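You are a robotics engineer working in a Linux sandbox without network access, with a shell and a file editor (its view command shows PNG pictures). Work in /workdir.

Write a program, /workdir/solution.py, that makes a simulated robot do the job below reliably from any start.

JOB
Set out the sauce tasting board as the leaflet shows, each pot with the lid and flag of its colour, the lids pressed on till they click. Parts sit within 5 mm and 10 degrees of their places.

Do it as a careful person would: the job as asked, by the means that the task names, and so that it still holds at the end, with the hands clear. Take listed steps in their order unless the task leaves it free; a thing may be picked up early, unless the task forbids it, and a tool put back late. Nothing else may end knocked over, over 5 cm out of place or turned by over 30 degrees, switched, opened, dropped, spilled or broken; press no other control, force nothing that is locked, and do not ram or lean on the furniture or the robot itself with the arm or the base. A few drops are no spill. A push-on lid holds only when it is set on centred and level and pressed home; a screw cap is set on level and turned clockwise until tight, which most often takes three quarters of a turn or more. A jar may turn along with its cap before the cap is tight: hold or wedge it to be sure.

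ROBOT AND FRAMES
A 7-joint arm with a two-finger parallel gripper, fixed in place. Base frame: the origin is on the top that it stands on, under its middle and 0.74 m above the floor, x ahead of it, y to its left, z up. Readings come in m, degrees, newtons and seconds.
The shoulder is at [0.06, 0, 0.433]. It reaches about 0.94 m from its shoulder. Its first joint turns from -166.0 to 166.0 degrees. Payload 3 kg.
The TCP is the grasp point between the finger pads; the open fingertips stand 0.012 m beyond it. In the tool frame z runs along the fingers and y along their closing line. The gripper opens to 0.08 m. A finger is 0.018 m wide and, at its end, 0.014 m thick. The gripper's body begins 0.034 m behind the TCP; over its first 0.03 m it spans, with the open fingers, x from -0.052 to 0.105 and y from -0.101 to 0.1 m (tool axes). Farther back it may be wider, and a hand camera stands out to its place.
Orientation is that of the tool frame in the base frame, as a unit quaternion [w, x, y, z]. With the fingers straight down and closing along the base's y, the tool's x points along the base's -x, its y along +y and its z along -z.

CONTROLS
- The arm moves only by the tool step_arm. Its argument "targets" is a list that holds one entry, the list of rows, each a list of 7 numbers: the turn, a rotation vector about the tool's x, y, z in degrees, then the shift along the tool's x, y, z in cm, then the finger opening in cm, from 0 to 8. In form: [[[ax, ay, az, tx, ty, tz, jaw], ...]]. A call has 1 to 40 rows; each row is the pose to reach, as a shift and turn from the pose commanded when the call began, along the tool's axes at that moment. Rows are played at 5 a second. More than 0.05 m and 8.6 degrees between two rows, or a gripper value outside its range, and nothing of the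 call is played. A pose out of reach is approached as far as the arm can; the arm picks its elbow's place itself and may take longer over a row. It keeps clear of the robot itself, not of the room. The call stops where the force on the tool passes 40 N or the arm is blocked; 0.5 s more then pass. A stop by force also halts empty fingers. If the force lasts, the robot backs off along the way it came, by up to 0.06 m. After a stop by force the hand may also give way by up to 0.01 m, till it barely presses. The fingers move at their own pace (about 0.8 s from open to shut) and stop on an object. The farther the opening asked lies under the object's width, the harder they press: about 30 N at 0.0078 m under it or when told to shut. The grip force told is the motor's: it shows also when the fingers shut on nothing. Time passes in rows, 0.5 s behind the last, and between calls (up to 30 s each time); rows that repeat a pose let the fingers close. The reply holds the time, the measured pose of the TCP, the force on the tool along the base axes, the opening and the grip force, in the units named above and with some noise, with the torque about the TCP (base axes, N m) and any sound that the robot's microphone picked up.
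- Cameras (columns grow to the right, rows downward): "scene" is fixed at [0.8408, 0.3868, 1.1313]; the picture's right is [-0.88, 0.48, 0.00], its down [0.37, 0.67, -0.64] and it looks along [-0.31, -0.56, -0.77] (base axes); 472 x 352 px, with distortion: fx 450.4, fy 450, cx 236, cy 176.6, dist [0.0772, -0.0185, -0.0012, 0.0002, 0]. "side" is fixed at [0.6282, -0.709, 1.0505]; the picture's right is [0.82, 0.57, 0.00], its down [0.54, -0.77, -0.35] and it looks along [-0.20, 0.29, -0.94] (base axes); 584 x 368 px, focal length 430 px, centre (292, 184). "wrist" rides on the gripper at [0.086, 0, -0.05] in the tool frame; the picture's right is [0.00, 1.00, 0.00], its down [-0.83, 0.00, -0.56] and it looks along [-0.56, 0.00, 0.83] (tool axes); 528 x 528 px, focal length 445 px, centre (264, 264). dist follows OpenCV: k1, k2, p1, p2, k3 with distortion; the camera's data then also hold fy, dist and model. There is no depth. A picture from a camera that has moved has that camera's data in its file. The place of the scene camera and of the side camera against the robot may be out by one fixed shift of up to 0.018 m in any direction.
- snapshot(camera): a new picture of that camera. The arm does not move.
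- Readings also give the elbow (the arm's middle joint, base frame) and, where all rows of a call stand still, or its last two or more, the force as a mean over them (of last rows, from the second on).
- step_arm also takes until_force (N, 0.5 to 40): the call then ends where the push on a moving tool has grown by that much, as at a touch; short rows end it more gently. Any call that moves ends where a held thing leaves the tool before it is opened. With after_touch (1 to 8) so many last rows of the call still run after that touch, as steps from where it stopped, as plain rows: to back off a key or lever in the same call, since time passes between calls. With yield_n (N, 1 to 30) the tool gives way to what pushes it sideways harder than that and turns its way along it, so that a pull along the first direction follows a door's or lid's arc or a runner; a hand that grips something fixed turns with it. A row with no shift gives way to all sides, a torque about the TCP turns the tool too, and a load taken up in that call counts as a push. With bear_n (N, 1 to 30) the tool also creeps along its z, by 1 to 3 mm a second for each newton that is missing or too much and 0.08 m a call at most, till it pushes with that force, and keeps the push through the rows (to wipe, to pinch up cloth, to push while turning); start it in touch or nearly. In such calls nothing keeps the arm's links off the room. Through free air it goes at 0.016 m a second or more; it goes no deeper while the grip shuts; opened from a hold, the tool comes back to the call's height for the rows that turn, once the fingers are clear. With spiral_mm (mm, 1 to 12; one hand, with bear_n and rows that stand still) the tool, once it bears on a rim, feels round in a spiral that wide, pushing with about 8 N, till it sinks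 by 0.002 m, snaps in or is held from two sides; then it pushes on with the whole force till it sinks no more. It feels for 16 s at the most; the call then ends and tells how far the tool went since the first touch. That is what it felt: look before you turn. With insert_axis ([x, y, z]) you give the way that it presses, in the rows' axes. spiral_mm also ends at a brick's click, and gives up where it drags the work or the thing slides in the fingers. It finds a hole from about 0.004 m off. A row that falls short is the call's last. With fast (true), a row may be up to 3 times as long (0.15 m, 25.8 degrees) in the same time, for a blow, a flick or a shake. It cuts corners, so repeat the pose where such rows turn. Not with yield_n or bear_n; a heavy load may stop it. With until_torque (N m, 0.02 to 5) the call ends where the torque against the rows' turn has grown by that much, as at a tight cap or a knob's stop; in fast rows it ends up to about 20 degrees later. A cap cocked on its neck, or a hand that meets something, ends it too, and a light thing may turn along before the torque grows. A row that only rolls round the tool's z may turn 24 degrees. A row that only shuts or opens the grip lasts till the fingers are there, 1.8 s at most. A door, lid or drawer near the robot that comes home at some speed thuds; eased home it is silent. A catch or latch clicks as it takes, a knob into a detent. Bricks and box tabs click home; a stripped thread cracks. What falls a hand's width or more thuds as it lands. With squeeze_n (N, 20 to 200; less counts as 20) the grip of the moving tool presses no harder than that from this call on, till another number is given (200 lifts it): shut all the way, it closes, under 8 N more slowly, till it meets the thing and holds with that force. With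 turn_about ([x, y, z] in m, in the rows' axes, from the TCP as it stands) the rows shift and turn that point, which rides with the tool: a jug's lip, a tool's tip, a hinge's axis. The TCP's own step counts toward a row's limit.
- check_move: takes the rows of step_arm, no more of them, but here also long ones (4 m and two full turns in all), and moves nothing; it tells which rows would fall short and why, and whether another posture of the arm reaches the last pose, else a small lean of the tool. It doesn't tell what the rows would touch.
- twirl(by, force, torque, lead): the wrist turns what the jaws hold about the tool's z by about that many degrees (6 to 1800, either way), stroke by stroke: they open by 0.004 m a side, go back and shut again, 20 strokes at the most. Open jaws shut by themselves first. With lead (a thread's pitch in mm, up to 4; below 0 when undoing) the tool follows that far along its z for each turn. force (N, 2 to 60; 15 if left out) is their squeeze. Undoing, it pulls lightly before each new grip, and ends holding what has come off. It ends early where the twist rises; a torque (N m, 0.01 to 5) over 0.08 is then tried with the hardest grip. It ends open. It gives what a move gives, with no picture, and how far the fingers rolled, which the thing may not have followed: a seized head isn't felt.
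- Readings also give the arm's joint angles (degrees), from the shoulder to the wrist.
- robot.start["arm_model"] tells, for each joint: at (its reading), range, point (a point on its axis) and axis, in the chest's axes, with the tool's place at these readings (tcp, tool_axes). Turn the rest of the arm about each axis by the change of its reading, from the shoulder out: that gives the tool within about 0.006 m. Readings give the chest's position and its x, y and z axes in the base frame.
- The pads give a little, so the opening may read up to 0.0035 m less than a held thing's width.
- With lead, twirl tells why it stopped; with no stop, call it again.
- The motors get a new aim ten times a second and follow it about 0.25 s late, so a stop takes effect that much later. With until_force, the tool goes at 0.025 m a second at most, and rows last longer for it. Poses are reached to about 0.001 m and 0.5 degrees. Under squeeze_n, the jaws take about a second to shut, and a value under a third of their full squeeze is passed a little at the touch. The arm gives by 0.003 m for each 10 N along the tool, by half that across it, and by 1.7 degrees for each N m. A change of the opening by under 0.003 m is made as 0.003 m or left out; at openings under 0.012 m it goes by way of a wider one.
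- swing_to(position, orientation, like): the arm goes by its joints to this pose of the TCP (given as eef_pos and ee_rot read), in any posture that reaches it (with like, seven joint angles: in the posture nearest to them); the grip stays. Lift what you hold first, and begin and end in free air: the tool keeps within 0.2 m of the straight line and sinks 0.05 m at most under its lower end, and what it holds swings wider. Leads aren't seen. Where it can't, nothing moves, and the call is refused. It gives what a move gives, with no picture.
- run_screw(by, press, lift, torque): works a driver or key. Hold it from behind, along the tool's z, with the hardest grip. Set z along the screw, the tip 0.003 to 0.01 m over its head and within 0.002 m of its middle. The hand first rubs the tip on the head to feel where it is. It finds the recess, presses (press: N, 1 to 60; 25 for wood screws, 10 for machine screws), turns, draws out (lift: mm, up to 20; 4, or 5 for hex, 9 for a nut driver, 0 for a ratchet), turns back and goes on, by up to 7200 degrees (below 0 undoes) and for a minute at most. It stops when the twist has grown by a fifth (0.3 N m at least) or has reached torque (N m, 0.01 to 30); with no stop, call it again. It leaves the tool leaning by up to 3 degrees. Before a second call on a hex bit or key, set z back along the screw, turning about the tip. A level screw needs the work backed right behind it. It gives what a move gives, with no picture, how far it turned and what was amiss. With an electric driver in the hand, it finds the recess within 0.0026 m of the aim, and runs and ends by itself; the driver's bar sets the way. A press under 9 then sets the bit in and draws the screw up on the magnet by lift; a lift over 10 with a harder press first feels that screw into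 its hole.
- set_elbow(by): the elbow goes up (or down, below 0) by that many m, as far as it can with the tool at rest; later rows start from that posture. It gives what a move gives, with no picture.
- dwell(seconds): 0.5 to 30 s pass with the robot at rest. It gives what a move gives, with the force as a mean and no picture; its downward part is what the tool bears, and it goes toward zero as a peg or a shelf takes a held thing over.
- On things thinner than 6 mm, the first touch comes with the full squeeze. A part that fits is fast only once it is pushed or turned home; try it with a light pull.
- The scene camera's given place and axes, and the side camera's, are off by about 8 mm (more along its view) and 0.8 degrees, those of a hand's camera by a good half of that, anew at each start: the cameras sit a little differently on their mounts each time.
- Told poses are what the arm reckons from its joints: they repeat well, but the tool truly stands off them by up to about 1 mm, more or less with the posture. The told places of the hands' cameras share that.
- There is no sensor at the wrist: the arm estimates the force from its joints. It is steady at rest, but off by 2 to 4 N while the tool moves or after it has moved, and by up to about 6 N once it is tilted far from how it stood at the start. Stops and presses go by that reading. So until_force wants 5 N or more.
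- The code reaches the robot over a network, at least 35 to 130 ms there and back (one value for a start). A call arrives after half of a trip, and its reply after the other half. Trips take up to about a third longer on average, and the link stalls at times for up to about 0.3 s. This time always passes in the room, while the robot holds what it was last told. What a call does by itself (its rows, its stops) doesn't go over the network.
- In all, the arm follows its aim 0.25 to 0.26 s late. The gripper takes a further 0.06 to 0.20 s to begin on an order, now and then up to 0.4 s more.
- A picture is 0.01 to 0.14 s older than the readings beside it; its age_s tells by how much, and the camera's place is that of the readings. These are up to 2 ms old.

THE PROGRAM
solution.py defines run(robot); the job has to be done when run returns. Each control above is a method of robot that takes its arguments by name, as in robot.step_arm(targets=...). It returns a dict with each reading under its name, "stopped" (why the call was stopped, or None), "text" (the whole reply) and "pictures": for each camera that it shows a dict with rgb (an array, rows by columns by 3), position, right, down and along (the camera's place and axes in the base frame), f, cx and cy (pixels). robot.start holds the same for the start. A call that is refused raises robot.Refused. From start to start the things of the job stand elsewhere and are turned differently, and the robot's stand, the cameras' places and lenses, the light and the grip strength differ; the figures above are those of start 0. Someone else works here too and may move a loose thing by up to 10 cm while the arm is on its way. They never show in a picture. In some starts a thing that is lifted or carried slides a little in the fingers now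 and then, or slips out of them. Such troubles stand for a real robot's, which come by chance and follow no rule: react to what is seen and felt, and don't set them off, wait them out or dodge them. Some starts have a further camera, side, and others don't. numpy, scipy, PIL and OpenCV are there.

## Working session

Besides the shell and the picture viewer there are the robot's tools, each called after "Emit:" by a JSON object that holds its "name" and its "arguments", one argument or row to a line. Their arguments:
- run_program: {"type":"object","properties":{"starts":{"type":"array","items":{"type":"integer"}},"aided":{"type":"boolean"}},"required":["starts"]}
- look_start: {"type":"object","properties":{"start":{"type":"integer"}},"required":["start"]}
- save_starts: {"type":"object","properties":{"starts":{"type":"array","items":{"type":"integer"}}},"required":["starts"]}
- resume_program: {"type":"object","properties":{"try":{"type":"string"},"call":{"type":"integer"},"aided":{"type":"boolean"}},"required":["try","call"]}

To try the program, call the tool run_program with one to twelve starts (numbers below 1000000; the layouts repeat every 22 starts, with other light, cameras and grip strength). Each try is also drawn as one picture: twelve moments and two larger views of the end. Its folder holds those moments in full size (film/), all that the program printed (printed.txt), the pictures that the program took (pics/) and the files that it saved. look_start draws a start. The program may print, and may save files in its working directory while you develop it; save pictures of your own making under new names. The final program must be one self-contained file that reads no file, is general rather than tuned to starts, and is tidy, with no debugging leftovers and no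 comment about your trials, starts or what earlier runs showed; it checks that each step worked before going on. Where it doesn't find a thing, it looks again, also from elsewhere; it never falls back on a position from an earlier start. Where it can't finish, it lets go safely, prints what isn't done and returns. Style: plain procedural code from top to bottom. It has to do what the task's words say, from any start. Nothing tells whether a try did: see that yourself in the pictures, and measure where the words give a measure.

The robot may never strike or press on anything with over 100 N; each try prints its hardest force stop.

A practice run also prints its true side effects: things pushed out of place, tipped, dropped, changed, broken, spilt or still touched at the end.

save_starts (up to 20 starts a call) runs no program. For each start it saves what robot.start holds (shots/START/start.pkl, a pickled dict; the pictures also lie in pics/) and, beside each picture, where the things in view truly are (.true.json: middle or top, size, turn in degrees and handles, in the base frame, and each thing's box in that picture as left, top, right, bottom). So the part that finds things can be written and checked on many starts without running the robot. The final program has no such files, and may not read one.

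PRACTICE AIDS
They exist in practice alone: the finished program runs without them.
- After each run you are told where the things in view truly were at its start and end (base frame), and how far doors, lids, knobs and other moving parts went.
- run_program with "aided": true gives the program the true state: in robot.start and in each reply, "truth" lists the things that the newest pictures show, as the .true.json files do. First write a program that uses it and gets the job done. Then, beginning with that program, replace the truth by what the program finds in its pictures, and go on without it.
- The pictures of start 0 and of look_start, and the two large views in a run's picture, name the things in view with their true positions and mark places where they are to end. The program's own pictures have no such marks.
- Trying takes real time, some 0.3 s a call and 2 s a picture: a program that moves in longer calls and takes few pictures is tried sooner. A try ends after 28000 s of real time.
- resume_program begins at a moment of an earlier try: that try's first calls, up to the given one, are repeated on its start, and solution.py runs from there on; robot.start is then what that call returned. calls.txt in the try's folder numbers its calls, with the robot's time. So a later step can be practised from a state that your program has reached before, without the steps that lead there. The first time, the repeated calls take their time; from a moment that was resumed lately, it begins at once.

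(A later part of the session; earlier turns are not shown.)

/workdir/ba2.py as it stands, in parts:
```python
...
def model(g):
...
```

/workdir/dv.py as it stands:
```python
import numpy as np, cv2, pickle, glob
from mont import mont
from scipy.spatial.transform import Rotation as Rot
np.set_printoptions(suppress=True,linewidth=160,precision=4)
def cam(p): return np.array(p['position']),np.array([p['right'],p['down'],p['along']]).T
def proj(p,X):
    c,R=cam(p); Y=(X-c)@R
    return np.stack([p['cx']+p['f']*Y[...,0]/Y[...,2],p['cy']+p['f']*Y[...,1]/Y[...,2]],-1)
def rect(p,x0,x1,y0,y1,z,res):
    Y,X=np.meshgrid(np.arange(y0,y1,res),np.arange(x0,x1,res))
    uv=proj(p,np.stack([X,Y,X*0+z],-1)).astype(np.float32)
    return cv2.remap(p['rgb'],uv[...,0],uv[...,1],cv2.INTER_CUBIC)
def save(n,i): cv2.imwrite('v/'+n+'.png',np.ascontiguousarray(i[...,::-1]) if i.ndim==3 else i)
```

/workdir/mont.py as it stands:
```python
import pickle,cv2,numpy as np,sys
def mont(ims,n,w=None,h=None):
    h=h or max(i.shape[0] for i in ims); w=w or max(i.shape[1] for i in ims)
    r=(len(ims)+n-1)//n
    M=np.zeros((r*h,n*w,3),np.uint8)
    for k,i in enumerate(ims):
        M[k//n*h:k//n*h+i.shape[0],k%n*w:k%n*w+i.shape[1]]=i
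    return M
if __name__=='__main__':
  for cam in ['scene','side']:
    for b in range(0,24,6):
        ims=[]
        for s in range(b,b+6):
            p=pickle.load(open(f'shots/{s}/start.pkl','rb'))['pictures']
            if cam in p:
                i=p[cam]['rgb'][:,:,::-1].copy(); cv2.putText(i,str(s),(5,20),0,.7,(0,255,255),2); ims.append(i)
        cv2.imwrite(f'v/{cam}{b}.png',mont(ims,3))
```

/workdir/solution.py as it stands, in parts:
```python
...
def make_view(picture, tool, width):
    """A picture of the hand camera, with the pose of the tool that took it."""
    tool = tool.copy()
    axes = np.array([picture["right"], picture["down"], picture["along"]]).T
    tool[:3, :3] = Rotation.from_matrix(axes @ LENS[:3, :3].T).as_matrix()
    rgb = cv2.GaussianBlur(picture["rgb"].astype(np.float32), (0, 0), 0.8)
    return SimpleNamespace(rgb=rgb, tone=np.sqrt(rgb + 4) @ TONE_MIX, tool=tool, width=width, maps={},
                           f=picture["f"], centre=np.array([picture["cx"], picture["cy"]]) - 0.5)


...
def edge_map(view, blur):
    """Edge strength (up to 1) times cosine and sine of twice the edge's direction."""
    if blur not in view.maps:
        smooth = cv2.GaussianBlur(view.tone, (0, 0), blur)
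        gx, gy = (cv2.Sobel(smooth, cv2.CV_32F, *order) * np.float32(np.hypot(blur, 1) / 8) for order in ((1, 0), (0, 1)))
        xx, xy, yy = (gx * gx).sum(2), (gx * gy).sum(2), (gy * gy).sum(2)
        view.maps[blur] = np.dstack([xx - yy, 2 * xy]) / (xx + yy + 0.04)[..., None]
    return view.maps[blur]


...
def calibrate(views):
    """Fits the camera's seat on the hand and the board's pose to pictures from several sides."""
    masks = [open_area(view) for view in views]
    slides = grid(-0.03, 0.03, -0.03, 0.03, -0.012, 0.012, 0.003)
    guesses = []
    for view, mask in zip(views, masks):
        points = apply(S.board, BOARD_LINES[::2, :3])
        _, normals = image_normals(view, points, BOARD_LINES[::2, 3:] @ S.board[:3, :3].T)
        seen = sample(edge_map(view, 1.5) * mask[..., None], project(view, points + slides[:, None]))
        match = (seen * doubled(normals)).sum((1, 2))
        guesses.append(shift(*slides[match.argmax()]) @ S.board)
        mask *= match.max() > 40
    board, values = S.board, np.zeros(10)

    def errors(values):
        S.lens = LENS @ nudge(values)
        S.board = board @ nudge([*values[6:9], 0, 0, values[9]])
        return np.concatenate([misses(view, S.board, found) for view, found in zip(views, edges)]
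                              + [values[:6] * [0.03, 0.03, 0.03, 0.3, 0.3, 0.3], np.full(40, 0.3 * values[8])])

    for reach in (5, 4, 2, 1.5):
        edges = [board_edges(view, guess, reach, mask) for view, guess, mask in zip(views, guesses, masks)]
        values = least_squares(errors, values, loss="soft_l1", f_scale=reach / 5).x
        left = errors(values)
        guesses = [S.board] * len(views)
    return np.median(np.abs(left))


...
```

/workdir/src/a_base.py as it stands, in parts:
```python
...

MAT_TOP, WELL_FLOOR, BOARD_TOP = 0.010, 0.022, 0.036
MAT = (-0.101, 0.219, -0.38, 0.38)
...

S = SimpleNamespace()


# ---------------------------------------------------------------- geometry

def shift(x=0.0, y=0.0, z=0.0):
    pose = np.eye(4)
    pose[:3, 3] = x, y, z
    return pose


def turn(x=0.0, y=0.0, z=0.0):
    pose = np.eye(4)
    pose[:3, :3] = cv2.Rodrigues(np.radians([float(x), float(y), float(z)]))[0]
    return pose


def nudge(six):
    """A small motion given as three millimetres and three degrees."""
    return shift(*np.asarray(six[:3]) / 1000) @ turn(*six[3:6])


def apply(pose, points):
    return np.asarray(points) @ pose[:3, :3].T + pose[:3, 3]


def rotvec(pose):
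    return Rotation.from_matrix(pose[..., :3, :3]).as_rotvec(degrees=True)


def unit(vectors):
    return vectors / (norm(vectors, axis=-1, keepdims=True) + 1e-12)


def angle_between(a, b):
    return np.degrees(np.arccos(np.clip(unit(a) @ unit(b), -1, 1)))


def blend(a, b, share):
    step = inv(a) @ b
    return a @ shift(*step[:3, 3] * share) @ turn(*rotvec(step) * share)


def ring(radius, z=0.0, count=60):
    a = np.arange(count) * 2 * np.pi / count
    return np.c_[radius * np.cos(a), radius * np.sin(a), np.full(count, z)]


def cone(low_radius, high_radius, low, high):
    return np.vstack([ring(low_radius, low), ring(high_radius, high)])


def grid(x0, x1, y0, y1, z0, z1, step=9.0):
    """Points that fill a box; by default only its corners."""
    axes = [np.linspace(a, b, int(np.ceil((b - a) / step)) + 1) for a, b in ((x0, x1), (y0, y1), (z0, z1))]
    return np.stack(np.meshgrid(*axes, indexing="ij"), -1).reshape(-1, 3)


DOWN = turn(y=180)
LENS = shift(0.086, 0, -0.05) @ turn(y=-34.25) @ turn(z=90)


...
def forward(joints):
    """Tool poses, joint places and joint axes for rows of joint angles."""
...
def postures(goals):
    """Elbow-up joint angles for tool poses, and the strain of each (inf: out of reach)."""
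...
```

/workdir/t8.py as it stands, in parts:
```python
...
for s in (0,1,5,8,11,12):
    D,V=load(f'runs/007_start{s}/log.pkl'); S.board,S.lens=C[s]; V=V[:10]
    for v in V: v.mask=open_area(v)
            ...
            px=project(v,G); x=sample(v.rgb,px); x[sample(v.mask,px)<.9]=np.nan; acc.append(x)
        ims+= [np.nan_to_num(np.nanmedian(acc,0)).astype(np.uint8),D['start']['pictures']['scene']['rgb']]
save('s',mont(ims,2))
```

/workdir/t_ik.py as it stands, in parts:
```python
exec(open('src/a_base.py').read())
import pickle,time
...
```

```bash
cd /workdir && df -h . | tail -1 && cp -r src src_old && cat > src/b_motion.py <<'EOF'
# ---------------------------------------------------------------- moving

def take_reading(reply):
    w, x, y, z = reply["ee_rot"]
    S.reply = reply
    S.tool = shift(*reply["eef_pos"])
    S.tool[:3, :3] = Rotation.from_quat([x, y, z, w]).as_matrix()
    S.clicked = S.clicked or "snap" in reply["text"] or "click" in reply["text"]


def rows_for(poses):
    steps = [inv(S.aim) @ pose for pose in poses]
    return [[[*map(float, rotvec(step)), *map(float, step[:3, 3] * 100), float(S.jaw * 100)] for step in steps]]


def play(poses, **options):
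    """Runs the tool through the poses, one a row. False if it was stopped or fell short."""
    while poses:
        count = 1
        while count < min(40, len(poses)) and norm(rotvec(inv(S.aim) @ poses[count])) < 165:
            count += 1
        take_reading(S.robot.step_arm(targets=rows_for(poses[:count]), **options))
        if S.reply["stopped"] or "out of reach" in S.reply["text"]:
            S.aim = S.tool
            return False
        S.aim, poses = poses[count - 1], poses[count:]
    return True


def in_rows(corners, pace):
    """Cuts a path into rows of at most pace metres and 8 degrees, eased at both ends."""
    sizes = [max(norm(b[:3, 3] - a[:3, 3]) / pace, norm(rotvec(inv(a) @ b)) / 8, 1e-6)
             for a, b in zip(corners, corners[1:])]
    marks = np.r_[0, np.cumsum(sizes)]
    speeds = np.r_[0.5, np.ones(int(marks[-1])), 0.5]
    rows = []
    for along in np.cumsum(speeds) / speeds.sum() * marks[-1]:
        k = min(np.searchsorted(marks, along) - 1, len(sizes) - 1)
        rows.append(blend(corners[k], corners[k + 1], (along - marks[k]) / sizes[k]))
    return rows


def move(goal, pace=0.02, **options):
    return play(in_rows([S.aim, goal], pace) + [goal], **options)


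def set_jaw(opening, **options):
    S.jaw = min(opening, 0.08)
    play([S.aim] * 7, **options)


# ---------------------------------------------------------------- keeping clear

def solid(frame, x0, x1, y0, y1, z0, z1, rounding=0.0):
    """A box whose upright edges may be rounded, up to a cylinder."""
    pose = frame @ shift((x0 + x1) / 2, (y0 + y1) / 2, (z0 + z1) / 2)
    return SimpleNamespace(inverse=inv(pose), half=np.array([x1 - x0, y1 - y0, z1 - z0]) / 2, rounding=rounding)


def drum(frame, radius, z0, z1):
    return solid(frame, -radius, radius, -radius, radius, z0, z1, radius)


def distance(points, body):
    """From each point to the solid; below zero inside it."""
    x, y, z = (np.abs(apply(body.inverse, points)) - body.half + [body.rounding, body.rounding, 0]).T
    side = np.hypot(np.maximum(x, 0), np.maximum(y, 0)) + np.minimum(np.maximum(x, y), 0) - body.rounding
    return np.maximum(side, z)


def gaps(points, solids):
    """The least distance to each solid; exact only for the near ones."""
    rough = [distance(points[::13], body).min() for body in solids]
    return np.array([gap if gap > 0.06 else distance(points, body).min() for gap, body in zip(rough, solids)])


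def part_solids(kind, pose):
    if kind == "flag":
        return [solid(pose, -0.002, 0.002, -0.018, 0.018, 0.055, 0.08), solid(pose, -0.002, 0.002, -0.005, 0.005, 0, 0.055)]
    if kind == "handle":
        return [drum(pose @ BAR, 0.007, -0.052, 0.052), *(drum(pose @ shift(x), 0.004, 0, 0.06) for x in (-0.04, 0.04))]
    drums = {"pot": [(0.0225, 0, 0.02), (0.0255, 0.02, 0.042)], "lid": [(0.029, 0, 0.012)],
             "cup": [(0.021, 0, 0.091), (0.023, 0.03, 0.06)]}
    return [drum(pose, *size) for size in drums[kind]]


def supports():
    """What parts can rest on: table, mat, board, the racks of flags and handles."""
    return [solid(S.station, -2, 2, -2, 2, -1, 0), solid(S.station, *MAT, -1, MAT_TOP),
            solid(S.board, -0.08, 0.08, -0.17, 0.17, -1, BOARD_TOP),
            solid(S.station, *FLAG_RACK), solid(S.station, *HANDLE_RACK)]


def surroundings():
    """The robot's stand, foot and post, and once they are found, the tray and the leaflet."""
    base = np.eye(4)
    stand = [solid(base, -0.3, 0.15, -0.135, 0.228, 0, 0.103), drum(shift(0.05), 0.085, 0.1, 0.5),
             drum(shift(-0.18, 0.17), 0.06, 0, 1.5)]
    return stand + S.beside


def obstacles(but=None):
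    parts = [part for part in S.parts if part.pose is not None and part is not but and part is not S.held]
    return supports() + surroundings() + [body for part in parts for body in part_solids(part.kind, part.pose)]


def skin(*limits, step=0.01):
    """Points on the faces of a box."""
    points = grid(*limits, step)
    return points[((points == points.min(0)) | (points == points.max(0))).any(1)]


PALM = np.vstack([skin(-0.024, 0.024, -0.103, 0.103, -0.033, -0.033), skin(-0.033, 0.033, -0.105, 0.105, -0.1, -0.045),
                  skin(-0.054, -0.03, -0.023, 0.023, -0.08, -0.038), skin(0.03, 0.107, -0.022, 0.022, -0.075, -0.034),
                  cone(0.09, 0.09, -0.13, -0.16), cone(0.06, 0.06, -0.2, -0.28)])
FINGER = np.vstack([grid(-0.009 - slant / 8, 0.009 + slant / 8, slant / 2, 0.014 + slant, z, z, 0.005)
                    for z in np.linspace(-0.032, 0.012, 10) for slant in [np.interp(z, [-0.03, -0.008], [0.014, 0])]])


def fingers(opening):
    return [(FINGER + [0, opening / 2, 0]) * [1, side, 1] for side in (1, -1)]


def hand(opening):
    return np.vstack([PALM, *fingers(opening)])


def swept(points, poses):
    return np.vstack([apply(pose, points) for pose in poses])


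def raised(pose, height):
    """The pose drawn back and up to at least that height."""
    way = unit(UP - pose[:3, 2])
    return shift(*way * max(0, height - pose[2, 3]) / way[2]) @ pose


def route(goal, lowest):
    """Up, across as the joints would go, and down, at the first height that clears everything."""
    points, solids = hand(max(S.jaw, S.reply["width"])), obstacles()
    if S.held:
        points = np.vstack([points, apply(inv(S.grip), FILLING[S.held.kind])])
    best = (-np.inf, None)
    for height in max(lowest, S.aim[2, 3], goal[2, 3]) + np.arange(0, 0.21, 0.025):
        first, last = raised(S.aim, height), raised(goal, height)
        joints = postures([first, last])[0]
        count = 2 + int(np.abs((joints[1] - joints[0]) / [2.5, 3, 3, 3, 6, 6, 12]).max())
        between = forward(np.linspace(*joints, count))[0][1:-1]
        between[:, 2, 3] = height
        path = [first, *between, last]
        best = max(best, (gaps(swept(points, path), solids).min(), path + [goal]), key=first_item)
        if best[0] > 0.02:
            break
    return best[1]


def swing(goal):
    """Goes by the joints, high over the table, into an easy posture."""
    over = raised(goal, 0.3)
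    x, y, z, w = Rotation.from_matrix(over[:3, :3]).as_quat().tolist()
    joints, strain = postures([over])
    move(raised(S.aim, 0.3), 0.04)
    try:
        take_reading(S.robot.swing_to(position=over[:3, 3].tolist(), orientation=[w, x, y, z],
                                      **({"like": joints[0].tolist()} if strain[0] < np.inf else {})))
    except S.robot.Refused:
        return
    S.aim = S.tool


def travel(goal):
    """Takes the tool to a pose in free air. True if it got there."""
    S.aim = S.tool
    unseen = any(part.pose is None for part in S.parts)
    lowest = (0.2 if unseen else 0) if S.held else 0.14
    path = route(goal, lowest)
    twisted = abs(S.reply["joint angles"][2]) > 45 and not S.held
    if twisted or "fall short" in S.robot.check_move(targets=rows_for(path[:-2:1 + len(path) // 30] + path[-2:]))["text"]:
        swing(goal)
        path = route(goal, lowest)
    return play(in_rows([S.aim] + path, 0.03 if S.held else 0.045) + [goal])


EOF
python3 - <<'EOF'
s=open('src/a_base.py').read()
a=s.index('MAT_TOP, WELL'); b=s.index('# ---------------------------------------------------------------- geometry')
s=s[:a]+'''S = SimpleNamespace()


'''+s[b:]
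s=s.replace('''DOWN = turn(y=180)
LENS = shift(0.086, 0, -0.05) @ turn(y=-34.25) @ turn(z=90)
''','''def first_item(pair):
    return pair[0]


def tilt(pose):
    return angle_between(pose[:3, 2], UP)


def stood_up(pose):
    """The pose's orientation, turned the shortest way until its z points up."""
    axis = unit(np.cross(pose[:3, 2], UP))
    return turn(*axis * tilt(pose)) @ shift(*-pose[:3, 3]) @ pose


UP = np.array([0.0, 0.0, 1.0])
DOWN = turn(y=180)
LENS = shift(0.086, 0, -0.05) @ turn(y=-34.25) @ turn(z=90)


# ---------------------------------------------------------------- the kit

MAT_TOP, WELL_FLOOR, BOARD_TOP, POT_RIM, LID_SEAT, LID_TOP = 0.010, 0.022, 0.036, 0.064, 0.056, 0.068
POT_ROW, FLAG_ROW, CUP_ROW = 0.042, -0.006, -0.048
COLUMN = {"yellow": -0.108, "orange": -0.036, "red": 0.036, "green": 0.108}
CUP_COLUMN = {"green": -0.072, "orange": 0.072}
HANDLE_COLUMN = (-0.156, 0.156)

MAT = (-0.105, 0.215, -0.38, 0.38)
FLAG_RACK = (0.152, 0.178, -0.125, 0.125, -1, 0.032)
HANDLE_RACK = (-0.089, 0.015, 0.225, 0.335, -1, 0.024)
TRAY = (-0.157, -0.031, 0.41, 0.611, -1, 0.016)
TRAY_FOOD = (-0.145, -0.045, 0.43, 0.61, -1, 0.045)

BAR = shift(z=0.064) @ turn(y=90)
ROUND = ("pot", "lid", "cup")
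BODIES = {"pot": [cone(0.02, 0.0255, 0, 0.042), ring(0.02305, 0.0335)],
          "lid": [np.vstack([cone(0.0283, 0.029, 0, 0.0105), ring(0.0282, 0.0116)])],
          "cup": [cone(0.0185, 0.023, 0, 0.06)],
          "flag": [grid(-0.0019, 0.0019, -0.0177, 0.0177, 0.055, 0.08), grid(-0.0019, 0.0019, -0.0047, 0.0047, 0, 0.055)],
          "handle": [apply(BAR, np.vstack([cone(0.0068, 0.0068, -0.0505, 0.0505), cone(0.0055, 0.0055, -0.0518, 0.0518)])),
                     *(cone(0.0038, 0.0038, 0, 0.057) + [x, 0, 0] for x in (-0.04, 0.04))]}
TOP_RINGS = {"pot": [ring(0.0255, 0.042), ring(0.0243, 0.042)], "lid": [ring(0.029, 0.0105)], "cup": [ring(0.021, 0.06)]}
FOOT_RINGS = {"pot": [ring(0.02)], "lid": [ring(0.0283)], "cup": [ring(0.0185)]}
STICKS = cone(0.02, 0.022, 0.06, 0.091)
HEART = {"pot": 0.028, "lid": 0.007, "cup": 0.04, "flag": 0.064, "handle": 0.064}
FILLING = {kind: np.vstack([(1 - share) * body + share * np.roll(body, len(body) // 2 + 1, 0)
                            for body in bodies + [STICKS] * (kind == "cup") for share in (0, 0.2, 0.4)])
           for kind, bodies in BODIES.items()}


def kit():
    """The parts in the leaflet's order, each with its place on the board."""
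    places = [("pot", colour, shift(POT_ROW, y, WELL_FLOOR)) for colour, y in COLUMN.items()]
    places += [("lid", colour, shift(POT_ROW, y, LID_SEAT)) for colour, y in COLUMN.items()]
    places += [("flag", colour, shift(FLAG_ROW, y, WELL_FLOOR)) for colour, y in COLUMN.items()]
    places += [("cup", colour, shift(CUP_ROW, y, WELL_FLOOR)) for colour, y in CUP_COLUMN.items()]
    places += [("handle", "black", shift(0, y, WELL_FLOOR)) for y in HANDLE_COLUMN]
    return [SimpleNamespace(kind=kind, colour=colour, place=place, pose=None, last_seen=None, pressed=False)
            for kind, colour, place in places]


def partner(part, kind):
    return next(other for other in S.parts if other.kind == kind and other.colour == part.colour)


def heart(kind, pose):
    """The middle of a part's coloured bulk."""
    return apply(pose, UP * HEART[kind])
''')
open('src/a_base.py','w').write(s)
EOF
cat > src/c_see.py <<'EOF'
# ---------------------------------------------------------------- pictures

TONE_MIX = np.array([[0.3, 1.5, 0.0], [0.5, -1.5, 1.5], [0.2, 0.0, -1.5]], np.float32)
HUES = {"red": (1, 6, 0.2, 0.7), "orange": (13, 6.5, 0.25, 0.9), "yellow": (59, 9, 0.2, 0.9), "green": (133, 30, 0.05, 0.4)}


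def snap():
    """A picture of the hand camera, with the pose of the tool that took it."""
    picture, tool = S.robot.snapshot(camera="wrist")["pictures"]["wrist"], S.tool.copy()
    axes = np.array([picture["right"], picture["down"], picture["along"]]).T
    tool[:3, :3] = Rotation.from_matrix(axes @ LENS[:3, :3].T).as_matrix()
    rgb = cv2.GaussianBlur(picture["rgb"].astype(np.float32), (0, 0), 0.8)
    return SimpleNamespace(rgb=rgb, tone=np.sqrt(rgb + 4) @ TONE_MIX, tool=tool, width=S.reply["width"], maps={},
                           f=picture["f"], centre=np.array([picture["cx"], picture["cy"]]) - 0.5)


def look_at(target, heading, slant, away):
    """A picture of the target from the nearest direction that the arm can take, in a list; empty if there is none."""
    tools, costs = [], []
    for swerve in range(-180, 180, 15):
        for tip in (0, -10, 10, -20, 20):
            tool = turn(z=heading + swerve) @ DOWN @ turn(y=34 - slant - tip)
            tools.append(shift(*target - apply(tool @ LENS, UP * away)) @ tool)
            costs.append((swerve / 60) ** 2 + (tip / 20) ** 2)
    costs, solids = 3 * postures(tools)[1] + costs, obstacles()
    S.jaw = S.jaw if S.held else 0.08
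    for k in np.argsort(costs):
        if costs[k] < np.inf and gaps(apply(tools[k], hand(0.08)), solids).min() > 0.04:
            travel(tools[k])
            return [snap()]
    return []


def eye(view):
    return (view.tool @ S.lens)[:3, 3]


def project(view, points):
    local = apply(inv(view.tool @ S.lens), points)
    return view.centre + view.f * local[..., :2] / np.maximum(local[..., 2:], 1e-2)


def sample(image, pixels):
    sheet = pixels.reshape(-1, *pixels.shape[-2:]).astype(np.float32, copy=False)
    values = cv2.remap(image, sheet, None, cv2.INTER_LINEAR, borderMode=cv2.BORDER_REPLICATE)
    return values.reshape(pixels.shape[:-1] + image.shape[2:])


def set_masks(views, hides=lambda view, part: False):
    """Marks where each picture is hidden neither by the fingers nor by the parts that count as hiding."""
    for view in views:
        bodies = [apply(view.tool, finger) for finger in fingers(view.width)]
        for part in S.parts:
            if part.pose is not None and hides(view, part):
                pose = view.tool @ inv(S.grip) if part is S.held else part.pose
                bodies += [apply(pose, body) for body in BODIES[part.kind] + [STICKS] * (part.kind == "cup")]
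        mask = np.ones(view.rgb.shape[:2], np.float32)
        for body in bodies:
            cv2.fillConvexPoly(mask, cv2.convexHull(project(view, body).round().astype(np.int32)), 0)
        view.mask = cv2.erode(mask, np.ones((7, 7)), borderValue=0)


def likeness(view, colour):
    """How much each pixel looks like the colour. Glare and clear walls leave the hue in linear light unchanged."""
    if colour not in view.maps:
        level = np.log((cv2.GaussianBlur(view.rgb, (0, 0), 1) + 12) / (S.grey + 12))
        red, green, blue = np.exp(2.2 * level).transpose(2, 0, 1)
        hue, vivid = np.degrees(np.arctan2(green - blue, red - green)), np.ptp(level, axis=2)
        for name, (middle, spread, pale, full) in HUES.items():
            off = ((hue - middle) / spread) ** 2
            view.maps[name] = np.exp(-off * off) * np.sqrt(np.clip((vivid - pale) / (full - pale), 0, 1))
        view.maps["black"] = np.clip(-1.2 - 3 * level[..., 1], 0, 1) * np.clip(1 + 12 * (level[..., 2] - level[..., 0]), 0, 1)
        view.maps["white"] = np.clip(5 * level[..., 2], 0, 1) * np.clip(2 - 10 * vivid, 0, 1)
    return view.maps[colour]


def agreement(views, colour, points):
    """The mean likeness of points in space over the pictures that show them."""
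    total = sum(sample(np.dstack([likeness(view, colour) * view.mask, view.mask]), project(view, points)) for view in views)
    return total[..., 0] / (total[..., 1] + 0.7)


def edge_map(view, blur):
    """Edge strength (up to 1) times cosine and sine of twice the edge's direction."""
    if blur not in view.maps:
        smooth, scale = cv2.GaussianBlur(view.tone, (0, 0), blur), np.hypot(blur, 1) / 8
        gx, gy = (cv2.Sobel(smooth, cv2.CV_32F, *order, scale=scale) for order in ((1, 0), (0, 1)))
        xx, xy, yy = (gx * gx).sum(2), (gx * gy).sum(2), (gy * gy).sum(2)
        view.maps[blur] = np.dstack([xx - yy, 2 * xy]) / (xx + yy + 0.04)[..., None]
    return view.maps[blur]


def doubled(normals):
    return np.c_[normals[:, 0] ** 2 - normals[:, 1] ** 2, 2 * normals[:, 0] * normals[:, 1]]


# ---------------------------------------------------------------- fitting lines to edges

def loop_lines(corners, spacing):
    """Rows of point and direction along a closed line."""
    sides = np.roll(corners, -1, 0) - corners
    ends = np.cumsum(norm(sides, axis=1))
    count = max(8, int(ends[-1] / spacing))
    along = (np.arange(count) + 0.5) * ends[-1] / count
    k = np.searchsorted(ends, along)
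    ways = unit(sides[k])
    return np.hstack([corners[k] + sides[k] - ways * (ends[k] - along)[:, None], ways])


def rectangle(half_x, half_y):
    return np.array([[1, 1, 0], [-1, 1, 0], [-1, -1, 0], [1, -1, 0]]) * [half_x, half_y, 0]


def drawn(view, pose, lines):
    """Where the lines fall in the picture, and their normals there."""
    pixels, ahead = project(view, apply(pose, [lines[:, :3], lines[:, :3] + 1e-4 * lines[:, 3:]]))
    return pixels, unit(ahead - pixels)[:, ::-1] * [1, -1]


def find_edges(view, pose, lines, reach):
    """For line points with an edge within reach: the point, the edge's pixel, and the normal weighted by its clearness."""
    pixels, normals = drawn(view, pose, lines)
    steps = np.arange(-reach - 2, reach + 2.1, 0.5)
    beside = (normals[:, ::-1] * [1, -1])[:, None, None] * np.array([-2, -0.7, 0.7, 2])[:, None]
    spots = pixels[:, None, None] + normals[:, None, None] * steps[:, None, None] + beside
    profile = sample(view.tone, spots.reshape(len(lines), -1, 2)).reshape(len(lines), -1, 4, 3).mean(2)
    slope = norm(profile[:, 2:] - profile[:, :-2], axis=2)
    before, here, after, steps = slope[:, :-2], slope[:, 1:-1], slope[:, 2:], steps[2:-2]
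    clear = here ** 2 / (here ** 2 + 0.02) * ((here >= before) & (here > after))
    best = np.arange(len(lines)), (clear * np.sqrt(here) * np.exp(-(steps / reach) ** 2)).argmax(1)
    fraction = (before - after)[best] / np.minimum((before - 2 * here + after)[best], -1e-6) / 4
    edges = pixels + (steps[best[1]] + np.clip(fraction, -0.25, 0.25))[:, None] * normals
    keep = (sample(view.mask, pixels) > 0.9) & (clear[best] > 0.15)
    return lines[keep, :3], edges[keep], (normals * clear[best][:, None])[keep]


def misses(views, pose, edges):
    return np.concatenate([((project(view, apply(pose, points)) - pixels) * normals).sum(1)
                           for view, (points, pixels, normals) in zip(views, edges)])


def settle(model, views, pose, pivot, slack, reaches=(5, 4, 3, 2, 1.5)):
    """Pulls the lines that model(view, pose) gives onto edges, moving about the pivot by some slack (mm, degrees)."""
    values, stiff, start = np.zeros(6), 1 / np.array(slack, float) ** 2, inv(pivot) @ pose
    for reach in reaches:
        edges = [find_edges(view, pose, model(view, pose), reach) for view in views]
        for _ in range(2):
            left, *moved = (misses(views, pivot @ nudge(values + step) @ start, edges) for step in np.eye(7, 6, -1) * 0.01)
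            slope, trust = (np.array(moved) - left) / 0.01, 0.5 / (1 + (3 * left / reach) ** 2)
            values -= np.linalg.solve(slope * trust @ slope.T + np.diag(stiff), slope * trust @ left + stiff * values)
        pose = pivot @ nudge(values) @ start
    return pose


def on_edges(model, views, pose):
    """From 0 to 1: how much of the model's visible lines lies on edges."""
    total, count = 0, 15
    for view in views:
        pixels, normals = drawn(view, pose, model(view, pose))
        seen = sample(view.mask, pixels)
        total += (sample(edge_map(view, 1.0), pixels) * doubled(normals)).sum(1) @ seen
        count += seen.sum()
    return total / count


def best_slide(view, pose, lines, slides):
    """The pose after the slide that lays most of the lines on edges, and how many points then match."""
    seen = sample(edge_map(view, 1.5) * view.mask[..., None], project(view, apply(pose, lines[:, :3]) + slides[:, None]))
    match = (seen * doubled(drawn(view, pose, lines)[1])).sum((1, 2))
    return shift(*slides[match.argmax()]) @ pose, match.max()


def best_overlay(chart, cell, pattern, headings):
    """Lays pattern(turn) = (points, values) over a map, x down its rows; the best match and its pose from the corner."""
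    best = (0, None)
    for heading in headings:
        points, values = pattern(turn(z=heading))
        cells = (points[:, :2] / cell).round().astype(int)
        stencil = np.zeros((*np.ptp(cells, axis=0) + 1, *chart.shape[2:]), np.float32)
        np.add.at(stencil, tuple((cells - cells.min(0)).T), values)
        _, match, _, at = cv2.minMaxLoc(cv2.matchTemplate(chart, stencil, cv2.TM_CCORR))
        best = max(best, (match, shift(*(at[::-1] - cells.min(0)) * cell) @ turn(z=heading)), key=first_item)
    return best


def sheet_of(corner, rows, columns, cell, z):
    """The points of a map that starts at the corner's pose."""
    x, y = np.indices((rows, columns)) * cell
    return apply(corner, np.dstack([x, y, np.full_like(x, z)]))


# ---------------------------------------------------------------- the board and the leaflet

BOARD_LINES = np.vstack(
    [loop_lines(rectangle(0.08, 0.17), 0.005)]
    + [loop_lines(ring(0.0222) + [POT_ROW, y, 0], 0.003) for y in COLUMN.values()]
    + [loop_lines(rectangle(0.0022, 0.0053) + [FLAG_ROW, y, 0], 0.0015) for y in COLUMN.values()]
    + [loop_lines(ring(0.02) + [CUP_ROW, y, 0], 0.003) for y in CUP_COLUMN.values()]
    + [loop_lines(ring(0.0043) + [x, y, 0], 0.0015) for y in HANDLE_COLUMN for x in (-0.04, 0.04)]
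) + [0, 0, BOARD_TOP, 0, 0, 0]


def board_model(view, pose):
    return BOARD_LINES


def spot_board(centre):
    """Looks down on a spot and searches the picture for the board's pattern of wells."""
    views = look_at(centre, np.degrees(np.arctan2(centre[1], centre[0])), 8, 0.62)
    set_masks(views, lambda view, part: part is S.held)
    for view in views:
        corner = shift(*centre[:2] - 0.51)
        pixels = project(view, sheet_of(corner, 341, 341, 0.003, BOARD_TOP))
        edges = edge_map(SimpleNamespace(tone=sample(view.tone, pixels), maps={}), 0.8) * sample(view.mask, pixels)[..., None]
        match, pose = best_overlay(edges / len(BOARD_LINES), 0.003, lambda spin: (
            apply(spin, BOARD_LINES[:, :3]), -doubled(apply(spin, BOARD_LINES[:, 3:]))), range(0, 360, 2))
        if pose is not None:
            return match, corner @ pose
    return 0, None


def calibrate(views):
    """Fits the camera's seat on the hand and the board's pose to pictures from several sides."""
    set_masks(views)
    slid = [best_slide(view, S.board, BOARD_LINES[::3], grid(-0.03, 0.03, -0.03, 0.03, -0.012, 0.012, 0.003)) for view in views]
    views = [view for view, (_, match) in zip(views, slid) if match > 40]
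    guesses = [pose for pose, match in slid if match > 40]
    board, values = S.board, np.zeros(10)
    if len(views) < 3:
        return False

    def errors(values):
        S.lens = LENS @ nudge(values)
        S.board = board @ nudge([*values[6:9], 0, 0, values[9]])
        return np.r_[misses(views, S.board, edges), values[:3] * 0.03, values[3:6] * 0.3, np.full(100, 0.4 * values[8])]

    for reach in (5, 4, 2, 1.5):
        edges = [find_edges(view, guess, BOARD_LINES, reach) for view, guess in zip(views, guesses)]
        values = least_squares(errors, values, loss="soft_l1", f_scale=reach / 5).x
        errors(values)
        guesses = [S.board] * len(views)
    return on_edges(board_model, views, S.board) > 0.5


def see_board(views, pivot):
    """The board's pose as these pictures show it, or None if it is not about where it was."""
    set_masks(views, lambda view, part: True)
    slid = max((best_slide(view, S.board, BOARD_LINES[::2], grid(-0.009, 0.009, -0.009, 0.009, 0, 0, 0.001))[::-1]
                for view in views), key=first_item)[1]
    poses = [settle(board_model, views, pose, pivot, [3, 3, 1.5, 0.1, 0.1, 1], (7, 5, 3, 2, 1.5)) for pose in (S.board, slid)]
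    match, pose = max(((on_edges(board_model, views, pose), pose) for pose in poses), key=first_item)
    return pose if match > 0.35 else None


def leaflet_solid(views):
    """The room that the leaning leaflet takes up; if it is not seen, all of the table behind the mat."""
    set_masks(views)
    corner = S.station @ shift(-0.5, -0.7)
    white = agreement(views, "white", sheet_of(corner, 125, 350, 0.004, 0.005))
    points = grid(-0.02, 0.02, -0.23, 0.23, 0, 0, 0.004)
    signs = np.where((points[:, 0] < 0) & (np.abs(points[:, 1]) < 0.21), 2, -2) / len(points)
    match, foot = best_overlay(white, 0.004, lambda spin: (apply(spin, points), signs), range(-40, 41))
    if match < 0.25:
        return solid(S.station, -0.5, -0.16, -0.3, 0.3, 0, 0.27)
    return solid(corner @ foot @ turn(y=-30), -0.15, 0.006, -0.218, 0.218, -0.01, 0.31)


EOF
cat > src/d_parts.py <<'EOF'
# ---------------------------------------------------------------- finding the parts

LEAST_FIT = {"pot": 0.33, "lid": 0.62, "cup": 0.5, "flag": 0.5, "handle": 0.42}


def outline(view, kind, pose, spacing=0.003, floor=-1.0):
    """The part's visible outline and rims in its own frame, less what is sunk under the floor."""
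    seen_from = apply(inv(pose), eye(view))[2]
    bodies = BODIES[kind] + [rim for rim in TOP_RINGS.get(kind, []) if seen_from > rim[0, 2]]
    bodies += [rim for rim in FOOT_RINGS.get(kind, []) if seen_from < 0]
    hulls = [cv2.convexHull(project(view, apply(pose, body)).astype(np.float32), returnPoints=False) for body in bodies]
    main, *others = [loop_lines(body[hull[:, 0]], spacing) for body, hull in zip(bodies, hulls)]
    if kind not in ROUND:
        pixels, normals = drawn(view, pose, main)
        others = [lines[(drawn(view, pose, lines)[0] @ normals.T - (pixels * normals).sum(1)).max(1) > 1.5] for lines in others]
    lines = np.vstack([main, *others])
    heights = apply(pose, lines[:, :3])[:, 2]
    return lines[heights >= min(floor, np.median(heights))]


def part_model(kind, pose=None):
    """A model for settle. Given a pose, it leaves out what a well, slot or rack hides there."""
    floor = -1.0
    if pose is not None and tilt(pose) < 15:
        floor = pose[2, 3] - min(distance(pose[:3, 3], body) + (body.half[2] - 1) * 0 for body in supports()[:2])
        floor = max([-1.0] + [2 * body.half[2] - 1 for body in supports()[2:] if distance(pose[:3, 3], body) < -0.004])
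    return lambda view, at: outline(view, kind, at, 0.0025, floor)


def showing(views, point):
    """The pictures that show the point, the nearest first."""
    views = [view for view in views if sample(view.mask, project(view, point + ring(0.015, 0, 6))).mean() > 0.45]
    return sorted(views, key=lambda view: norm(eye(view) - point))


def rough_poses(part, views, poses, slides, step):
    """Slides each pose to where edges and colour fit its outline best, but not into the table; the best first."""
    centre = heart(part.kind, poses[0])
    match = np.array([-9.0 * (apply(pose, FILLING[part.kind])[:, 2].min() + slides[:, 2] < -0.008) for pose in poses])
    for view in views:
        moves = (project(view, centre + slides) - project(view, centre)).astype(np.float32)[:, None]
        blur = max(1.0, round(0.5 * step * view.f / norm(centre - eye(view))))
        like = cv2.GaussianBlur(likeness(view, part.colour), (0, 0), 1.5 * blur)
        borders = [cv2.Sobel(like, cv2.CV_32F, *order, scale=-0.4 * blur) for order in ((1, 0), (0, 1))]
        cues = np.dstack([edge_map(view, blur), *borders]) * view.mask[..., None]
        for k, pose in enumerate(poses):
            pixels, normals = drawn(view, pose, outline(view, part.kind, pose, 0.007))
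            seen = sample(cues, pixels.astype(np.float32) + moves).reshape(len(slides), -1)
            match[k] += seen @ np.c_[doubled(normals), normals].astype(np.float32).ravel() / len(pixels)
    return [shift(*slides[match[k].argmax()]) @ poses[k] for k in np.argsort(-match.max(1))]


def fitness(part, views, pose):
    """How far the fit at this pose exceeds the least that is believed: by edges, colour and resting on something."""
    core = apply(pose, (UP * HEART[part.kind] + FILLING[part.kind][:3 * len(BODIES[part.kind][0])]) / 2)
    colour = np.mean([sample(likeness(view, part.colour), project(view, core)).mean() for view in views])
    table, mat, *others = gaps(apply(pose, FILLING[part.kind]), obstacles(but=part))
    resting = min(table, mat) > -0.006 and min(table, mat, *others) < 0.006
    return on_edges(part_model(part.kind, pose), views, pose) * min(1, colour / 0.12) * resting - LEAST_FIT[part.kind]


def fit(part, views, poses, reach):
    """The fitness of the best pose near any of the given ones, and that pose."""
    centre = heart(part.kind, poses[0])
    set_masks(views, lambda view, other: other is not part and (
        other is S.held or norm(heart(other.kind, other.pose) - eye(view)) < norm(centre - eye(view))))
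    views, best = showing(views, centre)[:6], (-1, None)
    slides = grid(-reach, reach, -reach, reach, -reach, reach, 0.00301)
    if len(views) < 2:
        return best
    for pose in rough_poses(part, views[:4], poses, slides[norm(slides, axis=1) < 1.1 * reach], 0.003)[:5]:
        slack = [5, 5, 5, 15, 15, 0.1 if part.kind in ROUND else 15]
        pose = settle(part_model(part.kind, pose), views, pose, pose @ shift(z=HEART[part.kind]), slack)
        best = max(best, (fitness(part, views, pose), pose), key=first_item)
    return best


def attitudes(kind):
    """Ways that a part may stand or lie, about 20 degrees apart."""
    return [turn(z=heading) @ turn(y=lean) @ turn(z=roll) for lean in range(0, 181, 18)
            for heading in np.linspace(0, 360, 1 + int(19 * np.sin(np.radians(lean))), endpoint=False)
            for roll in ([0] if kind in ROUND else range(0, 180, 30))]


def colour_spots(views, colour):
    """Places where the pictures agree on a colour, the clearest first."""
    set_masks(views)
    space = np.array([sheet_of(S.station @ shift(-0.32, -0.66), 125, 265, 0.005, z) for z in np.arange(0.002, 0.11, 0.006)])
    agreed = ndimage.gaussian_filter(agreement(views, colour, space) ** 2, 1.5)
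    peaks = (agreed == ndimage.maximum_filter(agreed, 7)) & (agreed > 0.01)
    return space[peaks][np.argsort(-agreed[peaks])]


def believe(part, pose):
    """Notes a part's pose: resting on what is just under it, and if round, rolled so that its y is level."""
    near = [gap for gap in gaps(apply(pose, FILLING[part.kind]), supports()) if abs(gap) < 0.003]
    pose = shift(z=-min(near, default=0)) @ pose
    if tilt(pose) < 3:
        pose = shift(*heart(part.kind, pose)) @ stood_up(pose) @ shift(z=-HEART[part.kind])
    elif part.kind in ROUND:
        pose = pose @ turn(z=np.degrees(np.arctan2(pose[2, 1], pose[2, 0])))
    part.pose, part.last_seen = pose, heart(part.kind, pose)


def find_by_colour(part, views, spots, turns):
    """Tries the part at the spots that nothing known accounts for."""
    known = obstacles()[len(supports()):]
    best = (0, None)
    for spot in [spot for spot in spots if gaps(spot[None], known).min() > 0.004][:7]:
        poses = [shift(*spot) @ spin @ shift(z=-HEART[part.kind]) for spin in turns]
        best = max(best, fit(part, views, poses, 0.036 if part.kind == "handle" and len(turns) == 1 else 0.018), key=first_item)
        if best[0] > 0.2:
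            break
    if best[1] is not None:
        believe(part, best[1])


def find_parts(views):
    """Brings what is known of the parts up to date with pictures from several sides."""
    for part in S.parts[::-1]:
        set_masks(views)
        covered = part.kind == "pot" and in_place(partner(part, "lid"))
        if part.pose is not None and not covered and len(showing(views, heart(part.kind, part.pose))) > 2:
            score, pose = fit(part, views, [part.pose], 0.006)
            part.pose = None
            if score > 0:
                believe(part, pose)
    lost = sorted((part for part in S.parts if part.pose is None), key=lambda part: "flag handle lid cup pot".index(part.kind))
    spots = {colour: colour_spots(views, colour) for colour in {part.colour for part in lost}}
    for part in lost:
        find_by_colour(part, views, spots[part.colour], attitudes(part.kind) if part.kind in ROUND else [stood_up(S.station)])
    for part in lost:
        if part.pose is None and part.kind not in ROUND:
            find_by_colour(part, views, spots[part.colour], attitudes(part.kind))


def in_place(part):
    if part.pose is None:
        return False
    off = inv(S.board @ part.place) @ part.pose
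    twist = 0 if part.kind in ROUND else np.degrees(np.arcsin(min(1, abs(off[1, 0]))))
    return norm(apply(off, FILLING[part.kind].mean(0)) - FILLING[part.kind].mean(0)) < 0.005 and max(tilt(off), twist) < 9


def survey_views():
    """Pictures of the whole mat and the table around it, from three sides."""
    views, heading = [], rotvec(S.station)[2]
    for side, slant, stops in ((-100, 25, (-0.3, 0, 0.28)), (0, 12, (0.28, 0, -0.3)), (100, 25, (-0.3, 0, 0.28))):
        for y in stops:
            views += look_at(apply(S.station, [0.05, y, 0.02]), heading + side, slant + 8 * (y == 0), 0.48 if y else 0.42)
    return views


def views_around(point):
    heading = np.degrees(np.arctan2(point[1], point[0]))
    return [view for side, slant in ((-100, 25), (0, 15), (100, 25)) for view in look_at(point, heading + side, slant, 0.36)]


EOF
python3 - <<'EOF'
s=open('/workdir/src/d_parts.py').read()
s=s.replace("        floor = pose[2, 3] - min(distance(pose[:3, 3], body) + (body.half[2] - 1) * 0 for body in supports()[:2])\n","")
open('/workdir/src/d_parts.py','w').write(s)
EOF
cat > off.py <<'EOF'
import os; os.environ['OMP_NUM_THREADS']='1'; os.environ['OPENBLAS_NUM_THREADS']='1'
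import pickle,time,sys,glob
from dv import mont,save
for f in sorted(glob.glob('src/[a-y]_*.py')): exec(compile(open(f).read(),f,'exec'))
np.set_printoptions(suppress=True,linewidth=170,precision=2)
def load(path):
    D=pickle.load(open(path,'rb')); S.robot=SimpleNamespace(start=D['start']); S.lens=LENS; S.parts=kit(); S.held=None; S.beside=[]
    V=[]
    for e in D['log']:
        S.robot.snapshot=lambda camera:{'pictures':{'wrist':e['pic']}}; S.tool=e['tool']; S.reply={'width':e['width']}
        v=snap(); v.e=e; v.tag=e['tag']; V.append(v)
    return D,V
SV=(0,1,2,4,5,6,7,8,9,10,11,12)
NAMES={'maple':'yellow','ginger':'orange','chilli':'red','herb':'green','celery':'green','carrot':'orange','board':'black'}
def kc(n): w=n.split(); return w[-1],NAMES.get(w[0],w[0])
MID={'pot':.021,'lid':.006,'cup':.0455,'flag':.04,'handle':.0355}
def draw(v,kind,pose,size=None,W=400,gain=1):
    px,n=drawn(v,pose,BOARD_LINES if kind=='board' else outline(v,kind,pose,0.003)); px=px[(abs(px-264)<270).all(1)]
    if len(px)==0: px=np.array([[0,0],[528,528.]])
    c=(px.min(0)+px.max(0))/2; size=size or int(np.ptp(px,axis=0).max()+40); z=W/size
    i=cv2.warpAffine(np.clip(v.rgb*gain,0,255).astype(np.uint8),np.array([[z,0,W/2-z*c[0]],[0,z,W/2-z*c[1]]]),(W,W),flags=cv2.INTER_CUBIC)
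    for p in (px-c)*z+W/2: cv2.circle(i,tuple(np.clip(p,-999,999).round().astype(int).tolist()),1,(0,255,255),-1)
    return i
EOF
cat > t5.py <<'EOF'
exec(open('off.py').read())
fit0=fit
def fit(part,*a):
    r=fit0(part,*a); part.log=getattr(part,'log','')+f' {r[0]:.2f}'; return r
for s in map(int,sys.argv[1:]):
    D,V=load(f'runs/007_start{s}/log.pkl'); V=V[:10]; t0=time.time()
    c=V[0].tool@LENS; look_at=lambda *a:V[:1]
    m,S.board=spot_board(c[:3,3]-c[:3,2]*c[2,3]/c[2,2]); ok=calibrate(V); S.station=shift(z=-S.board[2,3])@S.board
    P=apply(S.board,grid(.09,.14,-.37,.37,.01,.01,.01)); S.grey=np.median(np.vstack([sample(v.rgb,project(v,P))[sample(v.mask,project(v,P))>.9] for v in V]),0)
    L=leaflet_solid(V); S.beside=[solid(S.station,*TRAY),solid(S.station,*TRAY_FOOD),L]; f=inv(S.station)@inv(L.inverse)@shift(.072,0,-.15)@turn(y=30)
    t1=time.time(); find_parts(V)
    print(s,f'{m:.2f}',ok,S.board[:3,3]*1000,'leaf',f[:3,3]*1000,rotvec(f)[2].round(1),f'{t1-t0:.1f}s {time.time()-t1:.1f}s')
    T={(t['name'],round(t['centre'][1]*30),round(t['centre'][0]*30)):t for v in V for t in v.e['truth']}
    o=[]
    for p in S.parts:
        if p.pose is None: print('   MISSING',p.colour,p.kind,p.log); continue
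        m=apply(p.pose,UP*MID[p.kind]); t=min((t for t in T.values() if kc(t['name'])==(p.kind,p.colour)),key=lambda t:norm(t['centre']-m)); d=(m-t['centre'])*1000
        if norm(d)>2.5 or abs(tilt(p.pose)-t['tilt'])>4: print('   BAD',p.colour,p.kind,d,round(tilt(p.pose)),t['tilt'],p.log)
        else: o.append(p.colour[0]+p.kind[0].upper()+p.log)
    print('  ',' '.join(o).replace('0.','.'))
    pickle.dump({k:v for k,v in vars(S).items() if k!='robot'},open(f'v/state{s}.pkl','wb'))
EOF
python3 t5.py 0 1 2 4 5 6 > o1.txt 2>&1 & python3 t5.py 7 8 9 10 11 12 >o2.txt 2>&1; wait; cat o1.txt o2.txt
```

```text
/dev/vda        252G  2.0G   80G   3% /
Still running in the background as job /tmp/bash_jobs.1000/cc403644d41a (pid 2489).
```

```bash
cd /workdir && cat o1.txt o2.txt; top -bn1 | head -12
```

```text
top - 02:14:25 up 56 min,  0 users,  load average: 2.37, 2.08, 1.25
Tasks: 84 total, 3 running, 81 sleep, 0 d-sleep, 0 stopped, 0 zombie
%Cpu(s):100.0 us,  0.0 sy,  0.0 ni,  0.0 id,  0.0 wa,  0.0 hi,  0.0 si,  0.0 st 
MiB Mem :   3984.7 total,   2868.4 free,   1043.1 used,    293.7 buff/cache     
MiB Swap:      0.0 total,      0.0 free,      0.0 used.   2941.6 avail Mem 

  PID USER      PR  NI    VIRT    RES    SHR S  %CPU  %MEM     TIME+ COMMAND
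 2501 agent     20   0  809372 425568  58744 R 102.3  10.4   9:41.50 python3.13
 2502 agent     20   0  790076 406372  58716 R 102.3  10.0   9:41.59 python3.13
    1 root      10 -10   65700  13252   9996 S   4.9   0.3   0:11.51 process_a+
  444 root      20   0    5556   1076    956 S   4.9   0.0   0:00.76 memfd:sea+
    2 root      20   0       0      0      0 S   0.0   0.0   0:00.00 kthreadd
```

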